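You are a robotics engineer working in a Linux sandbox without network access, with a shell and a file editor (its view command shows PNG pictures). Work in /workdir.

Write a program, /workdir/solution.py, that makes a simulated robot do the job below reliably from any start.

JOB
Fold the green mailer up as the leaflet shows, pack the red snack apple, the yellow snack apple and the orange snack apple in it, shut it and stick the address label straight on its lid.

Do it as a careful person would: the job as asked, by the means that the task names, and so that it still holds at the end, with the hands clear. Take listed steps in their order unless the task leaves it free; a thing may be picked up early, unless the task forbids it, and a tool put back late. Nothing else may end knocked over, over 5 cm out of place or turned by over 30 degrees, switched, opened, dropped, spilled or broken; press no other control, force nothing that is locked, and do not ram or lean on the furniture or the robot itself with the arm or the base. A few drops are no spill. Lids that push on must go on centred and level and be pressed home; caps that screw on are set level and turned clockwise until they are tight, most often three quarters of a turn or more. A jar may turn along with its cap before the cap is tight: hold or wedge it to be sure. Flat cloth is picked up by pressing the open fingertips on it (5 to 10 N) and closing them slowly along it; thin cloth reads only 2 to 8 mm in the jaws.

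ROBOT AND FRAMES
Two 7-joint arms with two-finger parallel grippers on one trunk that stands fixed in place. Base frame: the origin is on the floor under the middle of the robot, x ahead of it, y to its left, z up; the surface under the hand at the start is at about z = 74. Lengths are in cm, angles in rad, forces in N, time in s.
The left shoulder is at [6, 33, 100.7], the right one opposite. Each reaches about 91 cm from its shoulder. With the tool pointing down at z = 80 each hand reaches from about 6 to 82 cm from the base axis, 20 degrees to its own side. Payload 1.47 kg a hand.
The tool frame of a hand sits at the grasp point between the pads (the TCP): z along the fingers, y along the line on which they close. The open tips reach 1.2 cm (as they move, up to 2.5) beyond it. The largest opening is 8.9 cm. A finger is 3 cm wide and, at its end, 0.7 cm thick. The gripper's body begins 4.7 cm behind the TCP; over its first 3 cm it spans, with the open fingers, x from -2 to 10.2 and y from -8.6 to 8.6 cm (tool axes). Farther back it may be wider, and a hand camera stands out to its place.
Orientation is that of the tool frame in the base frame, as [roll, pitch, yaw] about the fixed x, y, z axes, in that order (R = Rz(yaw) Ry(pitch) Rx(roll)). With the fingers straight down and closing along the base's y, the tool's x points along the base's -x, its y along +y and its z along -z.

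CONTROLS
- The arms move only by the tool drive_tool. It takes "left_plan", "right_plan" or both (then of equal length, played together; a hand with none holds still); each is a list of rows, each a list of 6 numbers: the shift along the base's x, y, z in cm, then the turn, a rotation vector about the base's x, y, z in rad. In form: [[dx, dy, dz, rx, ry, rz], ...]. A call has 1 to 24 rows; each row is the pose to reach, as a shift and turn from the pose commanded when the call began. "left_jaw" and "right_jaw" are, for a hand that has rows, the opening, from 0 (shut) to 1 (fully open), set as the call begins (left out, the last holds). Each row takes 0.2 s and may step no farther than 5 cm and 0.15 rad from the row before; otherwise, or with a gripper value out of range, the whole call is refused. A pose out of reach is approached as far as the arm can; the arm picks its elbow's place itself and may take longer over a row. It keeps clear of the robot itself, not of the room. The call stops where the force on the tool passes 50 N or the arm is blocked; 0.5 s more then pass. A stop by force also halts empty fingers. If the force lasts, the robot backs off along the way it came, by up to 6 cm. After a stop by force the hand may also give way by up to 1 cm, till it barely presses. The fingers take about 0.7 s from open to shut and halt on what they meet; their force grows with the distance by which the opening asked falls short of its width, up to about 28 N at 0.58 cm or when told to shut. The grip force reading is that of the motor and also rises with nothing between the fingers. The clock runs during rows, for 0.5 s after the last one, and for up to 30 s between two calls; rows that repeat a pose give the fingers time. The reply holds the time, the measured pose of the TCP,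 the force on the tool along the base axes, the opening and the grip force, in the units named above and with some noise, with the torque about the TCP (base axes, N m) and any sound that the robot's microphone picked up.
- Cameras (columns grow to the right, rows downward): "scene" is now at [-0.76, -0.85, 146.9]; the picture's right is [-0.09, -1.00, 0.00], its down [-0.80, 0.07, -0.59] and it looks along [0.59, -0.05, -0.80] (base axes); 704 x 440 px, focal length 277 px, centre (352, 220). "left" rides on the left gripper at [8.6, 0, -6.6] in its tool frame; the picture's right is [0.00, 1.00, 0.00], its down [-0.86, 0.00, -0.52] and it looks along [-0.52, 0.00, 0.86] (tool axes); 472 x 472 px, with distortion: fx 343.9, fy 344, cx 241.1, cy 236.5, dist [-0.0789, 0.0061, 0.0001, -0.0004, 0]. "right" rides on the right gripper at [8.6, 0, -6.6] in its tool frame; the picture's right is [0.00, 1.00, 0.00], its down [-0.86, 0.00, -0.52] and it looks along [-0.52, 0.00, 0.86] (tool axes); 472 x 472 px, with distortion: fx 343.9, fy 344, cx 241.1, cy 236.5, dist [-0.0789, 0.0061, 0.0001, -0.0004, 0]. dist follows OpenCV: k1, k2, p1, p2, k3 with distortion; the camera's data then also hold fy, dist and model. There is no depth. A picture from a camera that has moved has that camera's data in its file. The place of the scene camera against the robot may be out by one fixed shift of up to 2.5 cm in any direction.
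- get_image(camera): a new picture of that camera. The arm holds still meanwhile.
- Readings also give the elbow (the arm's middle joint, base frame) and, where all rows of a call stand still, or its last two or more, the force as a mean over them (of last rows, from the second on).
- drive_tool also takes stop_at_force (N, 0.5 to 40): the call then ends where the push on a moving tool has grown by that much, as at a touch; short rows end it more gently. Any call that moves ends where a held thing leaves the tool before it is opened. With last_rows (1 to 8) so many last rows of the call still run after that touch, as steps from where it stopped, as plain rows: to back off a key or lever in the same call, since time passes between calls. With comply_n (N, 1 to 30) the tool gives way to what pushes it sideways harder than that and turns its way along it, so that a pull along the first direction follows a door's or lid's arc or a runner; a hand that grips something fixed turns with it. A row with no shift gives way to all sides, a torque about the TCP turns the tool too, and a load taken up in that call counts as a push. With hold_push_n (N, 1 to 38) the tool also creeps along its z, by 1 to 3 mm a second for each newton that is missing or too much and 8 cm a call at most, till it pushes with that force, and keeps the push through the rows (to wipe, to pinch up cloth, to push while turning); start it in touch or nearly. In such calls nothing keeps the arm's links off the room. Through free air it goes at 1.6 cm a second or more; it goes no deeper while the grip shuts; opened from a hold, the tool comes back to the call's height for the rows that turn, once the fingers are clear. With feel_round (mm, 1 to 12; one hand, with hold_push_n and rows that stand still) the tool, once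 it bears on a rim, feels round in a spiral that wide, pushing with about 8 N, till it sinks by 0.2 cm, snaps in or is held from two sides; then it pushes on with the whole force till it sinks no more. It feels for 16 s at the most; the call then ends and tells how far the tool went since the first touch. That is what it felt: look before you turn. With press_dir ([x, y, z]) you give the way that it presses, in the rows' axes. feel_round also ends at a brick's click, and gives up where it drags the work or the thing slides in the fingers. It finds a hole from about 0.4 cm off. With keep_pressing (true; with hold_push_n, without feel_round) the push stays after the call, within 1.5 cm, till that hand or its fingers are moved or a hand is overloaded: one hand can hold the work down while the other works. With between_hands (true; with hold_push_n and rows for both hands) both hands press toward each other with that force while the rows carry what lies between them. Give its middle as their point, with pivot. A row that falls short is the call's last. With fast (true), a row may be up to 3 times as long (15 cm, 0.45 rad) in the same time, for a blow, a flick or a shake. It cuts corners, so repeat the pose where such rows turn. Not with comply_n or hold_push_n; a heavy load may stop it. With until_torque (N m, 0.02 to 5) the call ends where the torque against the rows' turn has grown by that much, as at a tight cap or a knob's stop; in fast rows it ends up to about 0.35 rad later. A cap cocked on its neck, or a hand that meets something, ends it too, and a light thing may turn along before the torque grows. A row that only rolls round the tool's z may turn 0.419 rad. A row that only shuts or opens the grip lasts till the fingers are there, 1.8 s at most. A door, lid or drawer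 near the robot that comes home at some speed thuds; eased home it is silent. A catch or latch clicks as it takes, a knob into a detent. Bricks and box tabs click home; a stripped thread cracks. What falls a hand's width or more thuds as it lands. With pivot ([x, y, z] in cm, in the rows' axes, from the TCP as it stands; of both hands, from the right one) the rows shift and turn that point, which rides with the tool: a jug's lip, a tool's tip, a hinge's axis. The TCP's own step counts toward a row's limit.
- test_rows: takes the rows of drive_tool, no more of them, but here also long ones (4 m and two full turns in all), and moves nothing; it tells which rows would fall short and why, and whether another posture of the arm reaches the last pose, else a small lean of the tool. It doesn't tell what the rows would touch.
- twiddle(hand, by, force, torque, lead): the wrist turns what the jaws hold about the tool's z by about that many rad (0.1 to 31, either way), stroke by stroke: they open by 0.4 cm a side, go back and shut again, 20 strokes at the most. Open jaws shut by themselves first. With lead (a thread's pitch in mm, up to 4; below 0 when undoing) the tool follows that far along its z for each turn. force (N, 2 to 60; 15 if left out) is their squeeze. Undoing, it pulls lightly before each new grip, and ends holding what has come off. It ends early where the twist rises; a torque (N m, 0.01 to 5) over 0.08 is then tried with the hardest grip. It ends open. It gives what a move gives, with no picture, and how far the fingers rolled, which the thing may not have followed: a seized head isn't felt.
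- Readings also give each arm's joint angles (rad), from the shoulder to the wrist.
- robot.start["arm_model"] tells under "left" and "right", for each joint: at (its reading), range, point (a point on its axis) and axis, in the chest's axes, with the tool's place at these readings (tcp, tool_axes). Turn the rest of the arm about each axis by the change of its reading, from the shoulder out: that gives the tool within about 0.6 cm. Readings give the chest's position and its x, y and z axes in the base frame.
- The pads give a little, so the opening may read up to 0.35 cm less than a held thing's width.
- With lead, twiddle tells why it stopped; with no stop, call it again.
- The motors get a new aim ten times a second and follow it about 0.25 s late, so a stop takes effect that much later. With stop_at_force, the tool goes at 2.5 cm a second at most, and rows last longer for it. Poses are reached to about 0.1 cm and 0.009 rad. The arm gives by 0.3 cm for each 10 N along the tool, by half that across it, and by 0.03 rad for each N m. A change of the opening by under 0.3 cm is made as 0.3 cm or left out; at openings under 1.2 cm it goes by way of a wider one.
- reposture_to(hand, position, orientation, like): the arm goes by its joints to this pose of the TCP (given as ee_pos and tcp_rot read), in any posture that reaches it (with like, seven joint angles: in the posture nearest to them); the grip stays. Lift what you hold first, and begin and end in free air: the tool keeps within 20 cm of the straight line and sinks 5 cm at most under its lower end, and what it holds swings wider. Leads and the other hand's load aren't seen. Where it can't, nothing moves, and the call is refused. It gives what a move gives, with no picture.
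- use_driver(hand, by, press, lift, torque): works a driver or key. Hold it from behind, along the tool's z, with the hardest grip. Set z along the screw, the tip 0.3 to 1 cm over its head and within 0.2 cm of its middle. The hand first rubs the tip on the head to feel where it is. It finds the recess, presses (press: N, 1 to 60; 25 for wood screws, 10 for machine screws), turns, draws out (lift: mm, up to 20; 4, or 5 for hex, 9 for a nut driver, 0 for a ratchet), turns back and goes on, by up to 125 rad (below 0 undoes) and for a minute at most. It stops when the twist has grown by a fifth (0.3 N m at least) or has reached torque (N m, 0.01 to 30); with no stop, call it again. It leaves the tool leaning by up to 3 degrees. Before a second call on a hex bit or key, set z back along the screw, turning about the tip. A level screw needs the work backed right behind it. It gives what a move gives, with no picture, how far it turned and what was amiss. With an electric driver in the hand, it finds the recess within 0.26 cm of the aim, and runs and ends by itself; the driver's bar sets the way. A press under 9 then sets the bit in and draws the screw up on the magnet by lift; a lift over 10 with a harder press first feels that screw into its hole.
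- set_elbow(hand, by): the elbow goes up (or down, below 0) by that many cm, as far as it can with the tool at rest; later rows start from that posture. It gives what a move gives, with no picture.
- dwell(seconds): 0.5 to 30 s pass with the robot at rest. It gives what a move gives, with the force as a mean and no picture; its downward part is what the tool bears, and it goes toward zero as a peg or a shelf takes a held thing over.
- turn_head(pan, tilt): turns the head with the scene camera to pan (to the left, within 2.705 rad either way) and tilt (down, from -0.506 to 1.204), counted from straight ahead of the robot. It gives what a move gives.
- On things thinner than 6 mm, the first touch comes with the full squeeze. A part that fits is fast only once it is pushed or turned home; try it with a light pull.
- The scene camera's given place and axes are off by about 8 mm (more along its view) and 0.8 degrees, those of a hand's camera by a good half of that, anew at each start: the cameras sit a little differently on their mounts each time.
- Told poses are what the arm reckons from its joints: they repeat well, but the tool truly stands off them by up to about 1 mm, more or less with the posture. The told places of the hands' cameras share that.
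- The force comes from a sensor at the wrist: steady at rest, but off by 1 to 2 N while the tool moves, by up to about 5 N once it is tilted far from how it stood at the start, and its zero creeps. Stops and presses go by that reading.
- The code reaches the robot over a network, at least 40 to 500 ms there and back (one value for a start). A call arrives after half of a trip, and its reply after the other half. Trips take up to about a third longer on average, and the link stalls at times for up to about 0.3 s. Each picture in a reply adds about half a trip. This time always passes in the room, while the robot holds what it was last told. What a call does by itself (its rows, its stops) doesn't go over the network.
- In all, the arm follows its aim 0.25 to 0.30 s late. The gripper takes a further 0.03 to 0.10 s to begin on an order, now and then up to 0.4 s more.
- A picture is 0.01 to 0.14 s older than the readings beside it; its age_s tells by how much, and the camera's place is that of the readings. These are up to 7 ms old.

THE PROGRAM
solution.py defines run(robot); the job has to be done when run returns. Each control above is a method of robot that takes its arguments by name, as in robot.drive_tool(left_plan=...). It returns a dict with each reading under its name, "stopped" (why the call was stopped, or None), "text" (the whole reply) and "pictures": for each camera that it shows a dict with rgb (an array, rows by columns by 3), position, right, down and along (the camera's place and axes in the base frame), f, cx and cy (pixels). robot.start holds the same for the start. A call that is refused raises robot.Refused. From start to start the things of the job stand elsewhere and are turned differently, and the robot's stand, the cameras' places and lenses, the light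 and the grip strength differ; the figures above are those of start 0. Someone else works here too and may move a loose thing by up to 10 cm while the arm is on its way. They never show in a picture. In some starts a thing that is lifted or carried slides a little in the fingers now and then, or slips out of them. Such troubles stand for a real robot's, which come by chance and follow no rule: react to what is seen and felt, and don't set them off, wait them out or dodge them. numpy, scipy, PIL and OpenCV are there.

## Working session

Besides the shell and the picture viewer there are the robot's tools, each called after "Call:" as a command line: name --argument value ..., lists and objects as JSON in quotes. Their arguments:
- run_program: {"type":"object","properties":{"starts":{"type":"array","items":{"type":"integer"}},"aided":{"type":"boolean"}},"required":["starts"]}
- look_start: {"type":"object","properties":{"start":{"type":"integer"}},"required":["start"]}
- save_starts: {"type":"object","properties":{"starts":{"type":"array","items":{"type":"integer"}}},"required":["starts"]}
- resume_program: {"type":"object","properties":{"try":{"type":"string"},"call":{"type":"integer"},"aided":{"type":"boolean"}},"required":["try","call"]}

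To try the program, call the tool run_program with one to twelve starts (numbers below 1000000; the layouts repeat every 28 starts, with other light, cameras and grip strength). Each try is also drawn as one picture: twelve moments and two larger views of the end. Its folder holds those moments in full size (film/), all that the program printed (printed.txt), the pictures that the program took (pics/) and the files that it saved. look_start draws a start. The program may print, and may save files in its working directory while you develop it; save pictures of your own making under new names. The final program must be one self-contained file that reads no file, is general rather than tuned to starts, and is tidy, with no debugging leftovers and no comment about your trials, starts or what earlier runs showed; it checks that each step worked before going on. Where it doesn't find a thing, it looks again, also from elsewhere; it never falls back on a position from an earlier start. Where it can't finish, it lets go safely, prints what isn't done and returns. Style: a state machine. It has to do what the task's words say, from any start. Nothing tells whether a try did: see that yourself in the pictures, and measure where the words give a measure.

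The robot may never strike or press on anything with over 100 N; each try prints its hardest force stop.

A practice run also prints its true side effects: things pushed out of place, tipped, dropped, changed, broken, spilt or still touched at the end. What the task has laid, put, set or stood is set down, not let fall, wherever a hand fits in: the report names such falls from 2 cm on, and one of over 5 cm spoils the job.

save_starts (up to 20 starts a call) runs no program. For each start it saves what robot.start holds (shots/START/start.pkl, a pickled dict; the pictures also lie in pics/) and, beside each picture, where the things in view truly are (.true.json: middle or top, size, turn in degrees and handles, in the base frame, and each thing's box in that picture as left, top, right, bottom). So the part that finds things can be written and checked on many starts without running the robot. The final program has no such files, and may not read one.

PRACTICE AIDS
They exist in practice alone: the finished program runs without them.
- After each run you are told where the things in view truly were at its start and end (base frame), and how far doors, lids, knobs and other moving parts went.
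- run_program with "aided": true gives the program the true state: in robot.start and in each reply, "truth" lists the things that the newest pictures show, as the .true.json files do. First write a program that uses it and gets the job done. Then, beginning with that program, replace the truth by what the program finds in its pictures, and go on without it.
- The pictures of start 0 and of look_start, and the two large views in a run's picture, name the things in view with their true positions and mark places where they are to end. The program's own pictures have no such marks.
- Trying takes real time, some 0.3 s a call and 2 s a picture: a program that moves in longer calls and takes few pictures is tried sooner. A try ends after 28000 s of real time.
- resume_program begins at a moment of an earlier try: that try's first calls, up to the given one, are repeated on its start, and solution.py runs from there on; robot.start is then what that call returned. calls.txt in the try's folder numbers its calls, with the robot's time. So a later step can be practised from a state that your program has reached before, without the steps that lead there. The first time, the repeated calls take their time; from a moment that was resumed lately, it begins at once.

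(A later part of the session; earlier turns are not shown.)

```bash
cd /workdir; cat src/c_moves.py
```

```text
# ---------------------------------------------------------------- the moves
# They are written for the right hand in the mailer's frame, and mirrored for the left.

FRONT_HINGE, BACK_HINGE, LID_HINGE = vec(0, -5.9, 0.15), vec(0, 5.9, 0.15), vec(0, 5.9, 7.03)
WALL, LID = 6.88, 11.49


def ray(degrees, end=1):
    """The direction of the back wall, or of the front wall (end -1), raised by that angle."""
    return vec(0, end * cos(degrees), sin(degrees))


def lid_axes(opening):
    """The directions along the lid from its hinge and out of its top."""
    return ray(opening, -1), ray(opening + 90, -1)


def lookout(hand, box):
    """Beside the box and above it, with the camera on it."""
    hand.travel(box.side(hand.side).tip((18, -3, 17), -UP, X), gap=0)


def look_inside(hand, box):
    hand.travel(box.side(hand.side).tip((3, -4.5, 17), -UP, X), gap=0)


# The flat blank slides between two shut fingers set into opposite notches of its outline.

NOTCHES = {'wing': (vec(12.9, 13.2), vec(2.4, 0.6)),
           'tuck': (vec(10.3, 25.05), vec(1.3, 1.0)),
           'flap': (vec(17.1, -6.75), vec(1.3, -1.3))}
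CAGES = [(('wing', 1), ('wing', -1)), (('tuck', 1), ('flap', -1)), (('tuck', -1), ('flap', 1))]
Finger = collections.namedtuple('Finger', 'arm notch side camera')


def in_notch(finger, blank, out=0.0, height=0.0):
    """A finger's pose at its notch. An arm at full stretch leans it."""
    F, (seat, way_out) = blank.side(finger.side), NOTCHES[finger.notch]
    away = (F.point(*seat, 0) - finger.arm.shoulder)[:2]
    lean = np.clip((norm(away) - 68) / 0.42, 0, 14) * (finger.notch == 'wing') * (unit(away) @ F.R[:2, 1] > 0.7)
    return F.tip((*(seat + out * way_out), height + 0.05 + 0.7 * sin(lean)), (0, sin(lean), -cos(lean)),
                 finger.camera * X)


def together(bot, fingers, way, step=3.0, **options):
    """Moves both fingers through a list of (blank, out, height)."""
    return bot.play({finger.arm: finger.arm.line(*[in_notch(finger, *place) for place in way], step=step)
                     for finger in fingers}, **options)


def poise_at_notches(bot, fingers, blank):
    bot.travel({finger.arm: finger.arm.free_route(in_notch(finger, blank, 0.8, 9), gap=0) for finger in fingers}, 0)


def steer_blank(bot, fingers, way):
    together(bot, fingers, [(way[0], 0.8, 2)])
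    if together(bot, fingers, [(way[0], 0.8, 0.15)], step=0.4, stop_at_force=8):
        raise Trouble('a finger met something beside the blank')
    together(bot, fingers, [(way[0], 0.7, -0.4), (way[0], 0, -0.4)], step=0.4)
    together(bot, fingers, [(frame, 0, -0.4) for frame in way[1:]], step=5)
    together(bot, fingers, [(way[-1], 0.2, -0.1), (way[-1], 0.8, 0.1)], step=0.7)
    together(bot, fingers, [(way[-1], 0.8, 9)])


# The back wall: tipping the blank over the table's edge lifts its far end for a finger to get under.

def under_tuck(F, angle, gap, x=6.0, radius=22.0):
    tilt, lean = np.interp(angle, (6, 30, 80, 120), (25, 0, 0, -30)), np.interp(angle, (20, 85), (-15, 25))
    along, normal = ray(min(angle, 100)), ray(min(angle, 100) + 90)
    fingers = (-X * cos(lean) - along * sin(lean)) * cos(tilt) - normal * sin(tilt)
    point = BACK_HINGE + x * X + (radius + (x - 6) * sin(lean)) * ray(angle) - 0.15 * normal
    return F.tip(point, fingers, along, gap, -normal)


def poise_at_tuck(hand, helper, blank):
    F = blank.side(hand.side)
    hand.travel(under_tuck(F, 6, OPEN, 14) + 12 * UP, gap=OPEN)
    helper.travel(F.tip((-7, -13.3, 8), -UP, -Y), gap=0)


def get_under_tuck(hand, helper, blank, overhang):
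    F = blank.side(hand.side)
    hand.move(under_tuck(F, 6, OPEN, 14))
    helper.move(F.tip((-7, -13.3, 0.6), -UP, -Y))
    helper.move(F.tip((-7, -13.3, 0.3 - (overhang - 0.8) * sin(15.5)), -UP, -Y), step=0.3)
    hand.move(under_tuck(F, 6, OPEN))
    helper.move(F.tip((-7, -13.3, 1.5), -UP, -Y), step=0.5)
    helper.move(F.tip((-7, -13.3, 4), -UP, -Y))


def sweep_back_wall(hand, helper, blank):
    F = blank.side(hand.side)
    pin = F.touch((-8, -3, 0.3), UP, (0, 0.6, -0.79), -Y)
    helper.travel(pin + 3 * UP)
    helper.press(pin, 17)
    hand.move(*[under_tuck(F, angle, OPEN) for angle in range(10, 41, 5)])
    hand.move(*[under_tuck(F, angle, 5) for angle in range(45, 130, 4)], gap=5)
    hand.move(*[under_tuck(F, angle, 5) for angle in range(124, 60, -7)], under_tuck(F, 58, 5, 13, 25),
              under_tuck(F, 62, 5, 20, 25))
    helper.move(pin + 3 * UP, pin + F.along(-4, 0, 10))


# The front wall overhangs the table's edge. It is folded nearly flat, as it springs back by half.

def pin_base(helper, blank, y):
    F = blank.side(helper.side)
    pin = F.touch((0, y, 0.3), UP, (-0.8, 0, -1), X)
    if helper.aim and norm(helper.aim.p - pin.p) < 5:
        helper.move(helper.aim + 1.5 * UP)
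    else:
        helper.travel(pin + 9 * UP, F.point(16, 2, 20), gap=0)
    helper.press(pin, 19)


def on_front_wall(angle):
    return FRONT_HINGE + 3.2 * X + 5.4 * ray(angle, -1) + 0.15 * ray(angle - 90, -1)


def raise_front_wall(hand, blank):
    F, fingers = blank.side(hand.side), vec(0, sin(18), -cos(18))

    def ramp(*point):
        return F.tip(vec(*point) - 1.5 * axes(fingers, Y)[:, 0], fingers, Y)

    hand.travel(ramp(3.2, -13.5, 9), gap=0)
    hand.raise_elbow()
    hand.move(ramp(3.2, -13.5, -3), ramp(3.2, -12.55, -3))
    hand.move(ramp(3.2, -11.4, 0.6), ramp(3.2, -10, 3), *[ramp(*on_front_wall(angle)) for angle in range(55, 110, 6)],
              step=0.7)
    hand.move(*[ramp(*on_front_wall(angle)) for angle in (95, 75, 55)], ramp(3.2, -12.5, 6.5), step=1.5)


def over_front_wall(F, angle):
    return F.touch(on_front_wall(angle) - 0.7 * Y, UP, (-0.55, 0, -1), X)


def poise_at_front_wall(hand, blank):
    hand.travel(over_front_wall(blank.side(hand.side), 50) + blank.along(0, -3.5, 4), gap=0)


def fold_front_wall(hand, helper, blank, force):
    F = blank.side(hand.side)
    over, idle = functools.partial(over_front_wall, F), hand.force[2]
    hand.move(over(50) + F.along(0, -3, 0), *[over(angle) for angle in (*range(50, 171, 5), 173)], step=1)
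    hand.bear(idle + force)
    hand.move(*[over(angle) for angle in range(166, 59, -10)], over(55) + F.along(0, -1, 6), step=1.5)
    helper.move(helper.aim + 3 * UP, helper.aim + F.along(-6, -2, 12), helper.aim + F.along(-16, -5, 16))


# From now on one hand holds the mailer by a corner of its lid while the other works.

def lid_grip(hand, box, back, lid):
    along = ray(back + lid)
    return box.side(hand.side).tip(BACK_HINGE + WALL * ray(back) + 7 * X + 9.9 * along,
                                   -X * sin(72) - along * cos(72), along)


def poise_at_lid(hand, box, back, lid):
    hand.travel(lid_grip(hand, box, back, lid).back(11) + 2 * UP, gap=7)


def grip_lid(hand, box, back, lid):
    grip = lid_grip(hand, box, back, lid)
    hand.move(grip.back(7), grip)
    hand.grip(0)


def leave_lid(hand):
    hand.grip(4)
    hand.move(hand.aim.back(9), hand.aim.back(13) + 3 * UP)


def stand_back_wall(holder, box, back, lid):
    """Brings the back wall upright, presses the base down and keeps the lid out of the side flap's way."""
    idle = holder.force[2]
    holder.move(*[lid_grip(holder, box, back + share * (89 - back), lid + share * (8 - lid))
                  for share in np.linspace(0, 1, 7)[1:]], step=1.5)
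    holder.bear(idle + 10)
    hinge = box.point(*(BACK_HINGE + WALL * ray(89)))
    holder.move(holder.aim.turned(hinge, rot(box.along(1, 0, 0), -6)), turn=0.04)


def low(F, *point):
    """The shut fingers reaching in from the side."""
    return F.tip(point, (-sin(53), 0.12, -cos(53)), -Y)


def on_flap(F, hinge, along, outward, fingers, off):
    """The side of the shut fingertips against the outer face of a panel."""
    R = axes(fingers, -Y)
    half = 1.5 * abs(R[:, 0] @ outward) + 0.7 * abs(R[:, 1] @ outward)
    return F.tip(hinge + along + (0.15 + half + off) * outward, fingers, -Y)


def on_ear(F, end, wall, ear, off=0.0):
    normal = ray(wall + 90, end)
    rise = np.interp(ear, (0, 45), (3.2, 3.8)) if end > 0 else 2.0
    skew = 0.0 if end > 0 else np.interp(ear, (40, 130), (0, -0.15))
    return on_flap(F, vec(10, 5.9 * end, 0.15) + rise * ray(wall, end), 3.8 * (X * cos(ear) + normal * sin(ear)),
                   X * sin(ear) - normal * cos(ear), vec(-sin(53), skew, -cos(53)), off)


def flatten(hand, pose_at, squeeze):
    """Folds an ear or a wing flat against its panel, so that it springs back to a right angle."""
    hand.move(*[pose_at(angle) for angle in (*range(0, 166, 15), 177)], step=1.4)
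    hand.move(pose_at(180, -squeeze), step=0.4, stop_at_force=5)
    hand.move(*[pose_at(angle) for angle in (165, 140, 115, 90, 70)])


def fold_ears(hand, box, back):
    F = box.side(hand.side)
    hand.travel(low(F, 17, -13, 12), gap=0)
    hand.move(low(F, 13, -12.8, 2.2), low(F, 13.2, -9, 2.2))
    flatten(hand, functools.partial(on_ear, F, -1, 90), 0.6)
    hand.move(low(F, 18, -1, 6), low(F, 18.5, 11.5, 4.5), low(F, 13.6, 11.2, 1.4))
    flatten(hand, functools.partial(on_ear, F, 1, back), 0.3)
    hand.move(low(F, 19, 2, 8), low(F, 20, -2, 14))


def nudge_front_wall(hand, box, angle):
    F = box.side(hand.side)
    hand.travel(low(F, 14, -11, 12), gap=0)
    hand.move(low(F, 7, -10.5, 5.5))
    hand.move(low(F, 7, -7.55 - 5.35 * sin(90 - angle), 5.5), step=0.6)
    hand.move(low(F, 7, -10.5, 5.5), low(F, 15, -11, 14))


def raise_side(hand, holder, box, station, back, lid):
    """Gets under the side flap while the holder lifts the box, and curls it over the ears."""
    F, grip = box.side(hand.side), lid_grip(holder, station, back, lid)
    hand.travel(low(F, 26.5, 0, 11), gap=0)
    holder.move(grip + 4.3 * UP, step=1.5)
    hand.move(low(F, 26.5, 0, 1), low(F, 23.6, 0, 1))
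    if holder.move(grip, step=0.5, stop_at_force=9):
        holder.grip(1.5)
        holder.move(grip)
        holder.grip(0)
    stand_back_wall(holder, station, back, lid)
    arc = [(10.75 + radius * cos(angle), 0.15 + radius * sin(angle)) for radius, angle in (
        (12.9, 15), (12.8, 27), (12.4, 38), (12, 50), (12, 62), (12, 74), (12, 83), (12, 88.5))]
    hand.move(*[low(F, x, -1, z) for x, z in arc + [(10, 12.2), (8.3, 11.6), (6.5, 9.9), (5.7, 8.3)]], step=1.4)
    hand.move(low(F, 5.7, -1, 6.3), step=1, stop_at_force=15)
    hand.move(low(F, 6.5, -1.5, 11), low(F, 11, -1.5, 15), low(F, 18, -1.5, 17))


def latch_side(hand, box, sprung_back):
    """Rolls the side flap down inside the box with one finger and squeezes the double wall home.
    A flap that has sprung back lies like a roof over the ears; then the outer finger leads and sets it upright."""
    F = box.side(hand.side)

    def straddle(x, z, gap, tilt=0):
        return F.tip((x, tilt / 12 - 1, z), (-sin(tilt), 0, -cos(tilt)), (-sin(1.6 * tilt), -cos(1.6 * tilt), 0),
                     gap, -X)

    if sprung_back:
        hand.travel(straddle(11, 16, 7.5, 18), gap=7.5)
        hand.move(straddle(10.2, 10.5, 7.5, 18))
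        strokes = [(7.5, [straddle(x, z, 7.5, 18) for x, z in ((9.85, 7.4), (8, 7.3), (6, 6.7))]),
                   (5.8, [straddle(5.8, 6.4, 5.8, 9), straddle(5.5, 5.3, 5.8)])]
    else:
        hand.travel(straddle(18, 17, 6.5), gap=6.5)
        hand.move(straddle(16, 10.5, 6.5), straddle(12, 9.8, 6.5))
        strokes = [(6.5, [straddle(x, z, 6.5) for x, z in ((9.2, 9.4), (7.2, 8.2), (6.1, 6.4), (6, 5.3))])]
    strokes += [(gap, [straddle(10.7 - gap, z, gap)]) for gap, z in ((5.5, 4.4), (4.7, 3.4), (4.0, 2.2), (3.8, 0.9))]
    for gap, poses in strokes:
        if hand.move(*poses, gap=gap, step=0.7, stop_at_force=20):
            hand.move(hand.aim + 10 * UP, gap=6.5)
            raise Trouble('the side flap does not roll in')
    for gap in (3.0, 2.3, 1.6):
        hand.move(straddle(10.6 - gap, 0.95, gap), gap=gap)
    hand.move(straddle(10, 1.0, 0), gap=0)
    hand.move(straddle(10, 0.65, 0), step=0.2)
    hand.grip(4)
    hand.move(hand.aim + 10 * UP, hand.aim + F.along(8, -3, 16))


def seat_side(hand, box):
    """Presses on top of the double wall, so that its tabs go into their slots."""
    F = box.side(hand.side)
    hand.travel(F.tip((9.4, -1, 11), -UP, -Y), gap=0)
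    hand.move(F.tip((9.4, -1, 8), -UP, -Y))
    hand.move(F.tip((9.4, -1, 6.4), -UP, -Y), step=0.2, stop_at_force=14)
    hand.move(F.tip((9.4, -1, 10), -UP, -Y), F.tip((16, -2, 16), -UP, -Y))


# The apples.

SLOTS = [(-4.4, 2.0, 0.0), (3.8, 2.0, 0.0), (-0.3, -1.9, 0.6)]


def around_apple(centre, R, off=0.0):
    return Pose(centre + R[:, 2] * (0.9 - tip_reach(2 * APPLE)) + off * R[:, 0], R)


def apple_grips(arm, apple, tool, off=0.0, leans=(0, 10, 20, 30)):
    """Poses round an apple on the table, with the tool's tilt kept as far as may be."""
    centre = vec(*apple, TABLE + APPLE)
    away = centre - arm.shoulder
    twist = math.degrees(math.atan2(-away[1], -away[0]) - math.atan2(tool[1, 0], tool[0, 0]))
    for lean, heading in itertools.product(leans, (*range(60, 301, 30), 30, 330)):
        yield around_apple(centre, rot(np.cross(away, UP), lean) @ rot(UP, twist - arm.side * heading) @ tool, off)


def take_apple(hand, grip):
    hand.move(grip.back(6))
    if hand.move(grip, step=0.5, stop_at_force=7):
        raise Trouble('a finger came down on the apple')
    hand.grip(0)
    hand.move(grip + 1.5 * UP, grip + 11 * UP)


def set_apple_down(hand, put, start, play):
    """Lowers the apple till it stands, and opens the jaws by that much play."""
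    hand.move(put.back(start))
    hand.move(put.back(1), put + -0.3 * UP, step=0.4, stop_at_force=4)
    if hand.pose.p[2] > put.p[2] + 2:
        hand.move(put.back(9))
        raise Trouble('something is under the apple')
    hand.grip(min(OPEN, hand.gap + play))
    hand.move(put.back(7.5))


def slot_pose(box, slot):
    x, y, off = slot
    R = axes(box.along(0.05 * x, 0.17 if y > 0 else 0.06, -1), box.along(0, -1, 0))
    return around_apple(box.point(x, y, APPLE + 0.3), R, off)


def over_slot(box, slot):
    return Pose(box.point(slot[0], -5, 14), slot_pose(box, slot).R)


# The lid: its wings, its tuck flap and its own hinge are creased first.

def on_wing(F, angle, off=0.0):
    fingers = vec(-sin(60), np.interp(angle, (40, 130), (0, 0.15)), -cos(60))
    along = np.interp(angle, (0, 90, 180), (4.8, 4.0, 4.8)) * vec(cos(angle), -sin(angle), 0)
    return on_flap(F, LID_HINGE + vec(9.2, 0, 5.8), along, vec(sin(angle), cos(angle), 0), fingers, off)


def fold_wing(hand, box):
    F = box.side(hand.side)
    hand.travel(on_wing(F, 0, 2) + F.along(6, 0, 3), gap=0)
    hand.move(on_wing(F, 0, 2), on_wing(F, 0, 0.5))
    flatten(hand, functools.partial(on_wing, F), 0.3)
    hand.move(on_wing(F, 70) + F.along(5, 0, 2))


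def wing_grip(F, opening, x=6.2, gap=0.6, behind=0.0):
    along, normal = lid_axes(opening)
    return F.tip(LID_HINGE + x * X + 8 * along + (0.15 + behind) * normal, -X * sin(80) - along * cos(80), -along,
                 gap, normal)


def grip_wing(hand, box):
    """Pinches the folded wing flat against the upright lid."""
    F = box.side(hand.side)
    hand.travel(wing_grip(F, 90, 15, 5.4, 0.8) + 2 * UP, gap=5.4)
    hand.move(wing_grip(F, 90, 11, 5.4, 0.8), wing_grip(F, 90, 6.2, 5.4, 0.8), step=1.3)
    for gap in (4.2, 3.0, 1.8):
        hand.move(wing_grip(F, 90, 6.2, gap, 0.3), gap=gap)
    hand.move(wing_grip(F, 90), gap=0)


def fold_tuck(hand, box):
    F = box.side(hand.side)

    def on_tuck(angle, off=0.0):
        along, normal = lid_axes(90 - angle)
        point = LID_HINGE + vec(3.5, 0, LID) + np.interp(angle, (0, 60), (5.0, 4.6)) * along + (0.15 + off) * normal
        return F.touch(point, normal, (-sin(45), -0.1, -cos(45)), Y)

    hand.travel(on_tuck(0, 2) + F.along(3, 0, 5), F.point(17, 3, 27))
    hand.move(on_tuck(0, 2), on_tuck(0, 0.5))
    hand.move(*[on_tuck(angle) for angle in (*range(0, 91, 15), 103, 115)], step=1.4)
    hand.move(*[on_tuck(angle) for angle in (90, 65, 40)], on_tuck(40) + F.along(12, 0, 4))


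def crease_lid(hand, box):
    F = box.side(hand.side)
    hand.move(*[wing_grip(F, opening) for opening in (*range(80, 29, -10), 40, 50, 60)], step=1.2)
    for gap in (1.8, 3.0, 4.0):
        hand.move(wing_grip(F, 60, 6.2, gap, 0.4), gap=gap)
    hand.move(wing_grip(F, 60, 14, 4.0, 0.4), wing_grip(F, 60, 18, 4.0, 0.4) + 5 * UP, step=2)


def square_wing(hand, box):
    """The pinched wing stays bent inward. The other hand reaches under the lid and eases it out again."""
    def at(x):
        return box.side(-hand.side).tip((x, -2.4, 11.2), (0, sin(46), -cos(46)), -Y)

    hand.travel(at(5).back(10), gap=0)
    hand.move(at(5.5))
    hand.move(at(7.4), step=0.5)
    hand.move(at(5.5), at(5).back(10), at(-6).back(10))


def backstop(helper, box, lean=0.35):
    """The helper's way to the box's back. With less lean it reaches farther."""
    F = box.side(helper.side)
    touch = F.touch((1, 6.15, 5.4), Y, (-0.8, -lean, -0.5), Y)
    return [touch + F.along(*off) for off in ((5, 2.5, 9), (0, 2, 0), (0, 0, 0))]


def shut_lid(hand, helper, box, backing):
    """One finger bears on the lid and the other steers the tuck flap in, while the helper backs the box."""
    F, gap = box.side(hand.side), 7.0

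    def on_tuck(opening, tuck, radius):
        along, normal = lid_axes(opening - tuck)
        return LID_HINGE + LID * lid_axes(opening)[0] + radius * along + 0.15 * normal

    def cap(opening, tuck, sink=0.0):
        far, near = [(on_tuck(opening, tuck, radius) + gap * Y - LID_HINGE) @ lid_axes(opening)[1] - 0.15
                     for radius in (5.6, 4.6)]
        radius = min(4.6, 5.6 + far / (near - far)) if tuck > 80 else 4.6
        return F.tip(on_tuck(opening, tuck, radius) + X - sink * UP, -UP, X, gap, -Y)

    def thumb(opening, sink):
        return F.tip(LID_HINGE + X + 4.6 * lid_axes(opening)[0] + (0.17 - sink) * UP, -UP, X, 8.5, Y)

    helper.travel(backing[0], gap=0)
    helper.move(*backing[1:])
    hand.travel(cap(62, 50) + 5 * UP, F.point(16, -2, 24), gap=gap)
    hand.move(cap(62, 50), cap(55, 62), cap(47, 70), cap(42, 82), cap(41, 94), cap(41, 105), cap(38, 114, 0.1),
              step=1.2)
    hand.move(cap(32, 113, 0.3), cap(25, 109, 0.5), cap(19, 105, 0.6), step=0.7)
    hand.move(thumb(17, 0.5), gap=8.5, step=0.3)
    hand.move(thumb(9, 0.5), thumb(2, 0.5), step=0.3)
    hand.move(hand.aim + 2.5 * UP, F.tip((1, -3.8, 10.5), -UP, X, 8.5, Y))
    hand.move(F.tip((1, -3.8, 6.3), -UP, X, 8.5, Y), step=0.3, stop_at_force=8)
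    hand.move(hand.aim + 4 * UP, hand.aim + F.along(6, 0, 10))
    helper.move(backing[1], backing[0], backing[0] + F.along(-7, -3, 3))


# The label is peeled off by a front corner and rolled onto the lid from its far edge.

LID_TOP = 7.2
HANGING = {'x': 0, 'y': 0, 'yaw': 0, 'droop': -19, 'sag': -11, 'curl': -3}
Pinch = collections.namedtuple('Pinch', 'heading camera')
PINCHES = [Pinch(55, 1), Pinch(65, 1), Pinch(45, 1), Pinch(55, -1), Pinch(45, -1), Pinch(35, 1)]


def label_grip(label, pinch, bend=30):
    along = ray(-bend)
    point = vec(-2.7, -1.7, FEEDER_TOP) - (1.3 + 1.5 * sin(pinch.heading)) * along
    return label.tip(point, X * sin(pinch.heading) + along * cos(pinch.heading),
                     pinch.camera * (X * cos(pinch.heading) - along * sin(pinch.heading)))


def eased(hand, pose):
    """A pose in free air, shifted a little so that the arm is less stretched or less folded up."""
    away = (pose.back(28).p - hand.shoulder) * vec(1, 1, 0)
    return pose + unit(away) * np.interp(norm(away), (20, 60), (4, -3))


def poise_at_label(hand, label, pinch):
    hand.travel(eased(hand, label_grip(label, pinch) + label.along(-2, -6, 8)), gap=4.4)


def peel_label(hand, label, pinch):
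    grip = label_grip(label, pinch)
    hand.move(grip + label.along(-1.5, -3.5, 2.5), grip + label.along(0, -3, 1.2))
    hand.move(grip, step=1)
    hand.grip(0)
    if all(hand.move(grip + label.along(1.5, 1, 2.5), step=0.35, stop_at_force=20) for _ in range(3)):
        raise Trouble('the label does not come off')
    hand.move(grip + label.along(1.5, 0.5, 6), eased(hand, grip + label.along(2, 0, 13)))


def label_spot(box):
    return Frame(*box.point(1.8, 0.15, 0)[:2], box.yaw)


def rolled_out(spot, pinch, held, share):
    """The hand's pose with the label's far corner in its place: the label hangs at share 0 and lies at share 1."""
    def far_corner(state):
        R, shift = LABEL.frames(state)[-1]
        return Pose(R @ vec(5, 5, 0) + shift, R)

    up = far_corner(held).R.T @ ray(100)
    tilt = rot(np.cross(up, UP), (1 - share) * math.degrees(math.acos(up[2])))
    shape = {**held, **{hinge: (1 - share) * held[hinge] for hinge in ('droop', 'sag', 'curl')}}
    shape['droop'] += 36 * share
    shape['sag'] += 8 * share
    return label_grip(Frame(0, 0, 0), pinch, 0).carried(
        far_corner(shape), Pose(spot.point(5, 5, LID_TOP - 0.2 + 0.4 * share), spot.R @ tilt))


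def hover_label(hand, spot, pinch):
    hover = rolled_out(spot, pinch, HANGING, 0) + spot.along(-1, -1.5, 3.2)
    hand.travel(hover + 6 * UP)
    hand.move(hover)


def on_label(spot, x, y, height, lean=0):
    return spot.tip((x, y, LID_TOP + height), (-sin(lean), 0, -cos(lean)), X)


def dab(hand, spot, x, y):
    hand.move(on_label(spot, x, y, 0.7), step=2)
    hand.move(on_label(spot, x, y, -1), step=0.25, stop_at_force=3)
    hand.move(hand.aim + 0.9 * UP)


def lay_label(hand, helper, spot, pinch, held):
    """Rolls the label on. The helper holds it down while the fingers, which stick to it, draw off."""
    way = [rolled_out(spot, pinch, held, share) for share in np.linspace(0, 1, 9)]
    hand.move(way[0] + 2.5 * UP, *3 * [way[0] + 1.2 * UP], step=1)
    hand.move(*way, step=0.4, turn=0.04)
    helper.travel(on_label(spot, 3.3, 3.3, 5), gap=0)
    for x, y in ((3.3, 3.3), (0.3, 3.3), (3.3, 0.3)):
        dab(helper, spot, x, y)
    helper.move(on_label(spot, 1.9, 1.2, 1.2, 8))
    helper.press(on_label(spot, 1.9, 1.2, 0.2, 8), 7)
    hand.grip(1.6)
    hand.move(hand.aim + spot.along(-2, -2.5, 1.2), step=0.8)
    hand.move(hand.aim + spot.along(-10, -3, 12))
    helper.move(helper.aim + 3 * UP, helper.aim + spot.along(6, 0, 9))


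def smooth_label(hand, spot):
    hand.travel(on_label(spot, 3.3, 3.3, 2.5), gap=0)
    for x, y in ((1, 1), (0, 1), (-1, 1), (-1, 0), (0, 0), (1, 0), (1, -1), (0, -1), (-1, -1)):
        dab(hand, spot, 3.3 * x, 3.3 * y)
    hand.move(hand.aim + 3 * UP, hand.aim + spot.along(10, 0, 14))
```

```bash
cd /workdir; cat src/d_plan.py
```

```text
# ---------------------------------------------------------------- planning
# The shapes are the angles at which the hinges come to rest after each piece of work.

BACK_UP = {'back': 54}
FRONT_UP = {'front': 92, ('front ear', 1): -41, ('front ear', -1): -41}
TUCK_CREASED = {'tuck': 57}
LID_CREASED = {'lid': 28, ('wing', 1): 103}
AJAR = {'lid': 48, 'tuck': 60}
SHUT = {'back': 90, 'lid': 92, 'tuck': 88}
PIVOT = vec(0, 7, 0)
FLAT = MAILER.surface({'x': 0, 'y': 0, 'yaw': 0}) - TABLE * UP
MARGIN = 1.0


def ears_in(side):
    return {('front ear', side): 92, ('back ear', side): 95, 'front': 82}


def flap(side, outer, top, inner):
    return {('outer', side): outer, ('top', side): top, ('inner', side): inner}


def raised(side):
    return flap(side, 50, 52, 7)


def sprung(side):
    return flap(side, 51, 44, 58)


def latched(side):
    return {**flap(side, 90, 85, 95), 'back': 88, 'front': 88}


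def aside(arm):
    """Out of the way of the work and of the head's view."""
    return Pose((37, -38 * arm.side, 115), axes(-UP, X))


def apart(first, second):
    return cKDTree(first).query(second)[0].min()


def viewpoint(arm, room, target, heading, height):
    """A pose from which the hand's camera looks down at a target from about that side, or None."""
    for drop, turn in itertools.product((0, 4, 8), (0, 20, -20, 40, -40)):
        side = vec(cos(heading + turn), sin(heading + turn), 0) * vec(1, -arm.side, 0)
        pose = Pose(target + (height - drop) * (UP + 0.6 * side) - 4.6 * side, axes(-UP, side))
        if room.clearance(hand_points(pose, OPEN)) > 5 and arm.kinematics.follows([pose]):
            return pose
    return None


class Understudy:
    """Stands in for an arm while work is rehearsed, and notes where the hand would go."""

    force = np.zeros(3)

    def __init__(self, arm):
        self.side, self.shoulder, self.kinematics = arm.side, arm.shoulder, arm.kinematics
        self.aim, self.gap, self.ways, self.points = None, 0.0, [], []

    def travel(self, goal, *via, gap=None):
        self.aim = goal
        self.ways.append([])
        self.move(goal, gap=gap)

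    def move(self, *way, gap=None, **options):
        self.grip(gap)
        for pose in way:
            self.points += [hand_points(step, self.gap) for step in self.aim.steps_to(pose, 2, 0.2)]
            self.ways[-1].append(pose)
            self.aim = pose

    def grip(self, gap):
        self.gap = self.gap if gap is None else gap

    def press(self, pose, force):
        self.move(pose)

    def bear(self, force):
        pass

    def raise_elbow(self):
        pass


class Rehearsal:
    """The room and the reach that a piece of work takes, wherever the mailer lies."""

    def __init__(self, work, hand, other, shape):
        self.hand, self.arms, box = hand, [Understudy(hand), Understudy(other)], Frame(0, 0, 0)
        work(*self.arms, box)
        self.mailer = box.local(MAILER.surface(placed(shape, box)))
        points = box.local(np.concatenate([points for arm in self.arms for points in arm.points]))
        self.points = np.r_[self.mailer, np.unique((points * 1.5).round(), axis=0) / 1.5]

    def footprint(self, box):
        return self.points @ box.R.T + box.origin

    def within_reach(self, box, spare):
        shift = vec(box.x, box.y, 0)
        return all(arm.kinematics.follows([pose.turned(TABLE * UP, box.R) + shift for pose in way], spare)
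                   for arm in self.arms for way in arm.ways)


def holding(work, back, hand_over=False):
    """The work of one hand, together with the other one's hold on the lid, which it may take over afterward."""
    def both(hand, holder, box):
        for arm in (holder, hand) if hand_over else (holder,):
            poise_at_lid(arm, box, back, 0)
            grip_lid(arm, box, back, 0)
        work(hand, holder, box)
    return both


def back_wall_work(hand, helper, blank):
    poise_at_tuck(hand, helper, blank)
    get_under_tuck(hand, helper, blank, 4.8)
    sweep_back_wall(hand, helper, blank)


def front_wall_work(hand, helper, blank):
    pin_base(helper, blank, 2.5)
    raise_front_wall(hand, blank)
    poise_at_front_wall(hand, blank)
    fold_front_wall(hand, helper, blank, 26)
    holder = hand if hand.side < 0 else helper
    poise_at_lid(holder, blank, BACK_UP['back'], 0)
    grip_lid(holder, blank, BACK_UP['back'], 0)


def ear_work(hand, holder, box):
    fold_ears(hand, box, BACK_UP['back'])


def flap_work(hand, holder, box):
    nudge_front_wall(hand, box, 86)
    raise_side(hand, holder, box, box, 60, 0)


def latch_work(hand, holder, box):
    latch_side(hand, box, False)


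def side_work(hand, holder, box):
    flap_work(hand, holder, box)
    latch_work(hand, holder, box)


def packing_work(hand, holder, box):
    for slot in SLOTS:
        hand.travel(over_slot(box, slot), gap=OPEN)
        hand.move(slot_pose(box, slot))


def closing_work(hand, other, box):
    fold_wing(hand, box)
    grip_wing(hand, box)
    fold_wing(other, box)
    fold_tuck(other, box)
    crease_lid(hand, box)
    square_wing(other, box)
    shut_lid(hand, other, box, backstop(other, box))


def sticking_work(hand, helper, box, pinch):
    hover_label(hand, label_spot(box), pinch)
    lay_label(hand, helper, label_spot(box), pinch, HANGING)
    smooth_label(helper, label_spot(box))


def label_work(pinch):
    def work(hand, other, box):
        closing_work(hand, other, box)
        for turn in (-3, 3):
            sticking_work(other, hand, Frame(box.x, box.y, box.yaw + turn), pinch)
    return work


class Plan:
    """Where the mailer is to lie for each stage, so that the arms reach it and touch nothing else."""

    def __init__(self, bot, room):
        self.bot, self.room, self.stations, self.hands, self.zones = bot, room, {}, {}, {'slide': None}
        self.lay_out('slide', None)

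    def lay_out(self, stage, box):
        """Plans the stages from this one on, for a mailer that lies there now."""
        left, right = self.bot.arms
        self.done = list(itertools.takewhile(lambda name: name != stage, self.zones))
        self.last, self.shape = box, {}
        self.add('back wall', self.edge_places(), (back_wall_work, right, 0), (back_wall_work, left, 6))
        self.shape.update(BACK_UP)
        self.add('front wall', self.edge_places(), (front_wall_work, left, 0), (front_wall_work, right, 3))
        self.shape.update(FRONT_UP)
        for hand in (right, left):
            self.add(f'{hand.name} ears', self.work_places(hand), (holding(ear_work, 54, hand is right), hand, 0))
            self.shape.update(ears_in(hand.side))
        for hand in (left, right):
            self.add(f'{hand.name} flap', self.work_places(hand), (holding(side_work, self.shape['back']), hand, 0),
                     (holding(flap_work, self.shape['back']), hand, 12))
            self.shape.update(raised(hand.side), back=88)
            self.add(f'{hand.name} latch', self.work_places(hand), (holding(latch_work, 88, hand is left), hand, 0))
            self.shape.update(latched(hand.side))
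        self.add('pack', self.work_places(right), (holding(packing_work, 88), right, 0))
        self.add('close', self.work_places(None, -100), *[
            (holding(label_work(pinch), 88), right, 4 * rank) for rank, pinch in enumerate(self.pinches()[:3])])

    def edge_places(self):
        """Places with the front wall beyond the table's edge, each with how ill it suits."""
        return [(Frame(self.room.edge(y) + inset, y, -90), 0.3 * abs(y) + 2 * abs(inset - 8))
                for y in range(-34, 9, 2) for inset in (8, 7, 6, 5)]

    def work_places(self, hand, best_yaw=-90):
        middle = -4.5 + 4.5 * hand.side if hand else -5
        nearest = self.room.edge(0) + 7.5
        return [(Frame(x, y, yaw), 0.6 * abs(x - 48) + 0.2 * abs(y - middle) + 0.4 * abs(yaw - best_yaw))
                for x in sorted({max(x, nearest) for x in (39, 42, 45, 48, 51, 54)})
                for y in range(-40, 11, 2) for yaw in (-90, -100, -80, -110, -70)]

    def add(self, stage, places, *ways):
        """Picks the best place, and the best of the ways to do a stage: its work, its hand and a handicap."""
        if stage in self.done:
            return
        choices = []
        for work, hand, handicap in ways:
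            rehearsal = Rehearsal(work, hand, self.bot.other(hand), self.shape)
            for box, cost in places:
                room = self.room.clearance(rehearsal.footprint(box))
                if room >= MARGIN:
                    shift = 0 if self.last is None or box.near(self.last, 0.1, 0.1) else 3
                    choices += [(handicap + cost + shift + 2 * max(0, 2.5 - room) + strain, rehearsal, box, spare)
                                for strain, spare in ((0, 0.13), (5, 0.05))]
        for _, rehearsal, box, spare in sorted(choices, key=lambda choice: choice[0]):
            way = [frame.point(0, 0, 0) + rehearsal.mailer @ frame.R.T for frame in blend(self.last or box, box)]
            if self.room.clearance(np.concatenate(way)) >= MARGIN / 2 and rehearsal.within_reach(box, spare):
                self.stations[stage], self.hands[stage], self.last = box, rehearsal.hand, box
                self.zones[stage] = low_part(np.concatenate([rehearsal.footprint(box), *way]))
                return
        raise Trouble(f'there is no room for the {stage}')

    def pinches(self, box=None):
        """The ways to pinch the label that the left arm reaches at the feeder and over the box, the easiest first."""
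        def strain(pinch):
            hand, helper = Understudy(self.bot.left), Understudy(self.bot.right)
            poise_at_label(hand, self.room.feeder, pinch)
            peel_label(hand, self.room.feeder, pinch)
            if box:
                sticking_work(hand, helper, box, pinch)
            return leading(not all(hand.kinematics.follows(way, spare) for way in hand.ways)
                           for spare in (0.15, 0.09, 0.03))

        strains = {pinch: strain(pinch) for pinch in PINCHES}
        if min(strains.values()) == 3:
            raise Trouble('the label is out of reach')
        return sorted((pinch for pinch in PINCHES if strains[pinch] < 3), key=strains.get)

    def slide(self, blank):
        """Finds strokes that bring the flat blank to the table's edge."""
        enough = min(MARGIN, self.room.clearance(swept([blank])) - 0.3)
        for way in self.ways_to_edge(blank, enough):
            if self.room.clearance(swept(way)) >= enough and (strokes := self.strokes_along(way)):
                hands = [hand_points(in_notch(finger, frame, 1), 0)
                         for fingers, frames in strokes for finger in fingers for frame in frames]
                self.zones['slide'] = low_part(np.concatenate([swept(way), *hands]))
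                return strokes
        raise Trouble('there is no room to turn the blank')

    def ways_to_edge(self, blank, enough):
        """Straight ways, ways with a turn in a free place, and at last winding ones."""
        goal, edge = self.stations['back wall'], self.room.edge(0)
        turn = signed(goal.yaw - blank.yaw)
        ends = [Frame(goal.x, goal.y, blank.yaw + way) for way in (turn, turn - math.copysign(360, turn))
                if abs(way) < 250]
        places = list(itertools.product(np.arange(edge + 8, edge + 33, 3), range(-30, 13, 3)))
        yield from sorted([blend(blank, end) for end in ends] + [
            blend(blank, around(*place, blank.yaw), around(*place, end.yaw), end)
            for end in ends for place in places], key=len)
        for turn, end in itertools.product((3, 1.5, 4.5, 2), ends):
            yield from self.winding_way(blank, end, enough, vec(0.84, 0.84, turn))

    def winding_way(self, blank, end, enough, step):
        """Searches step by step, in x, y and yaw, for a way out of a tight spot."""
        first, last = (vec(*frame.point(*PIVOT)[:2], frame.yaw) for frame in (blank, end))
        queue, seen = [(0, 0, (0, 0, 0), [])], set()
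        while queue and len(seen) < 20000:
            _, cost, cell, way = heapq.heappop(queue)
            way = way + [around(*(first + step * cell))]
            if (room := self.room.clearance(swept(way[-1:]))) < enough:
                continue
            if np.abs((last - first) / step - cell).max() < 1:
                yield way + [end]
                return
            for move in itertools.product((-1, 0, 1), repeat=3):
                if (ahead := tuple(np.add(cell, move))) not in seen:
                    seen.add(ahead)
                    spent = cost + norm(move) + 0.5 * max(0, 3 - room)
                    heapq.heappush(queue, (spent + 2 * norm((last - first) / step - ahead), spent, ahead, way))

    def strokes_along(self, way):
        """Splits a way into stretches, each with a pair of fingers that can steer the blank along it."""
        strokes = []
        while len(way) > 1:
            lasts = functools.cache(functools.partial(self.steers, way))
            pairs = [[Finger(arm, *notch, camera * notch[1]) for arm, notch, camera in zip(arms, cage, cameras)]
                     for cage in CAGES for arms in itertools.permutations(self.bot.arms)
                     for cameras in itertools.product((1, -1), repeat=2)]
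            count, fingers = 0, None
            for pair in pairs:
                if count < len(way) and min(map(lasts, pair)) > count:
                    clear = leading(hands_apart(pair, frame) for frame in way[:min(map(lasts, pair))])
                    count, fingers = max((count, fingers), (clear, pair), key=lambda choice: choice[0])
            if count < min(4, len(way)):
                return None
            strokes.append((fingers, way[:count]))
            way = way[count - 1:]
        return strokes

    def steers(self, way, finger):
        """For how many frames of a way a finger can stay in its notch. Once off the table, it has to stay off."""
        inside = np.array([in_notch(finger, frame).p[0] for frame in way]) - self.room.edge(0)
        least = np.minimum.accumulate(inside)
        clear = leading(min(self.room.clearance(hand_points(in_notch(finger, frame, out), 0)) for out in (0, 1))
                        >= MARGIN / 2 for frame in way[:leading((least > -0.5) | (inside < least + 0.3))])
        return clear and finger.arm.kinematics.passes([in_notch(finger, frame, 0.8, 8) for frame in way[:clear]])

    def free_stages(self, apple, stage):
        """For how many stages from this one on an apple is out of the way."""
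        stages = list(self.zones)
        return leading(self.zones[name].query(apple)[0] > APPLE + 1.5 for name in stages[stages.index(stage):])

    def parking_places(self, apple, others, stage):
        """Free places on the table, first those that are near and stay out of the way the longest."""
        places, shoulder = [], self.bot.right.shoulder[:2]
        for x, y in itertools.product(np.arange(5, 50, 2), np.arange(5, 110, 2)):
            place = vec(self.room.edge(apple[1]) + x, self.room.right + y)
            reach, stages = norm(place - shoulder), self.free_stages(place, stage)
            if (stages and 28 < reach < 70 and all(norm(place - other) > 8 for other in others)
                    and self.room.clearance(vec(*place, TABLE + APPLE)[None]) > 6):
                crowded = max(0, 7 - min(x, y)) + max(0, reach - 60) + max(0, 7 - self.zones[stage].query(place)[0])
                places.append((norm(place - apple) + 4 * crowded - 30 * stages, place))
        return [place for _, place in sorted(places, key=lambda choice: choice[0])]


def low_part(points):
    """What would meet an apple on the table, seen from above."""
    return cKDTree(points[points[:, 2] < TABLE + 2 * APPLE + 1.5, :2])


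def swept(way):
    return np.concatenate([FLAT @ frame.R.T + frame.origin for frame in way])


def around(x, y, yaw):
    """The blank's frame with the middle of the sheet at a point."""
    return Frame(*Frame(x, y, yaw).point(*-PIVOT)[:2], yaw)


def blend(*frames):
    """Small steps through these frames, turning about the middle of the sheet."""
    way = [frames[0]]
    for start, end in zip(frames, frames[1:]):
        first, last = (vec(*frame.point(*PIVOT)[:2], frame.yaw) for frame in (start, end))
        count = math.ceil(max(norm((last - first)[:2]) / 1.2, abs(last[2] - first[2]) / 3) - 1e-6)
        way += [around(*step) for step in np.linspace(first, last, count + 1)[1:]]
    return way


def hands_apart(fingers, blank):
    """Whether the hands, and the arms seen from above, keep clear of each other."""
    poses = [in_notch(finger, blank) for finger in fingers]
    arms = [np.linspace(finger.arm.shoulder, pose.p, 15)[:, :2] for finger, pose in zip(fingers, poses)]
    return apart(*arms) > 17 and apart(*(hand_points(pose, 0) for pose in poses)) > 8
```

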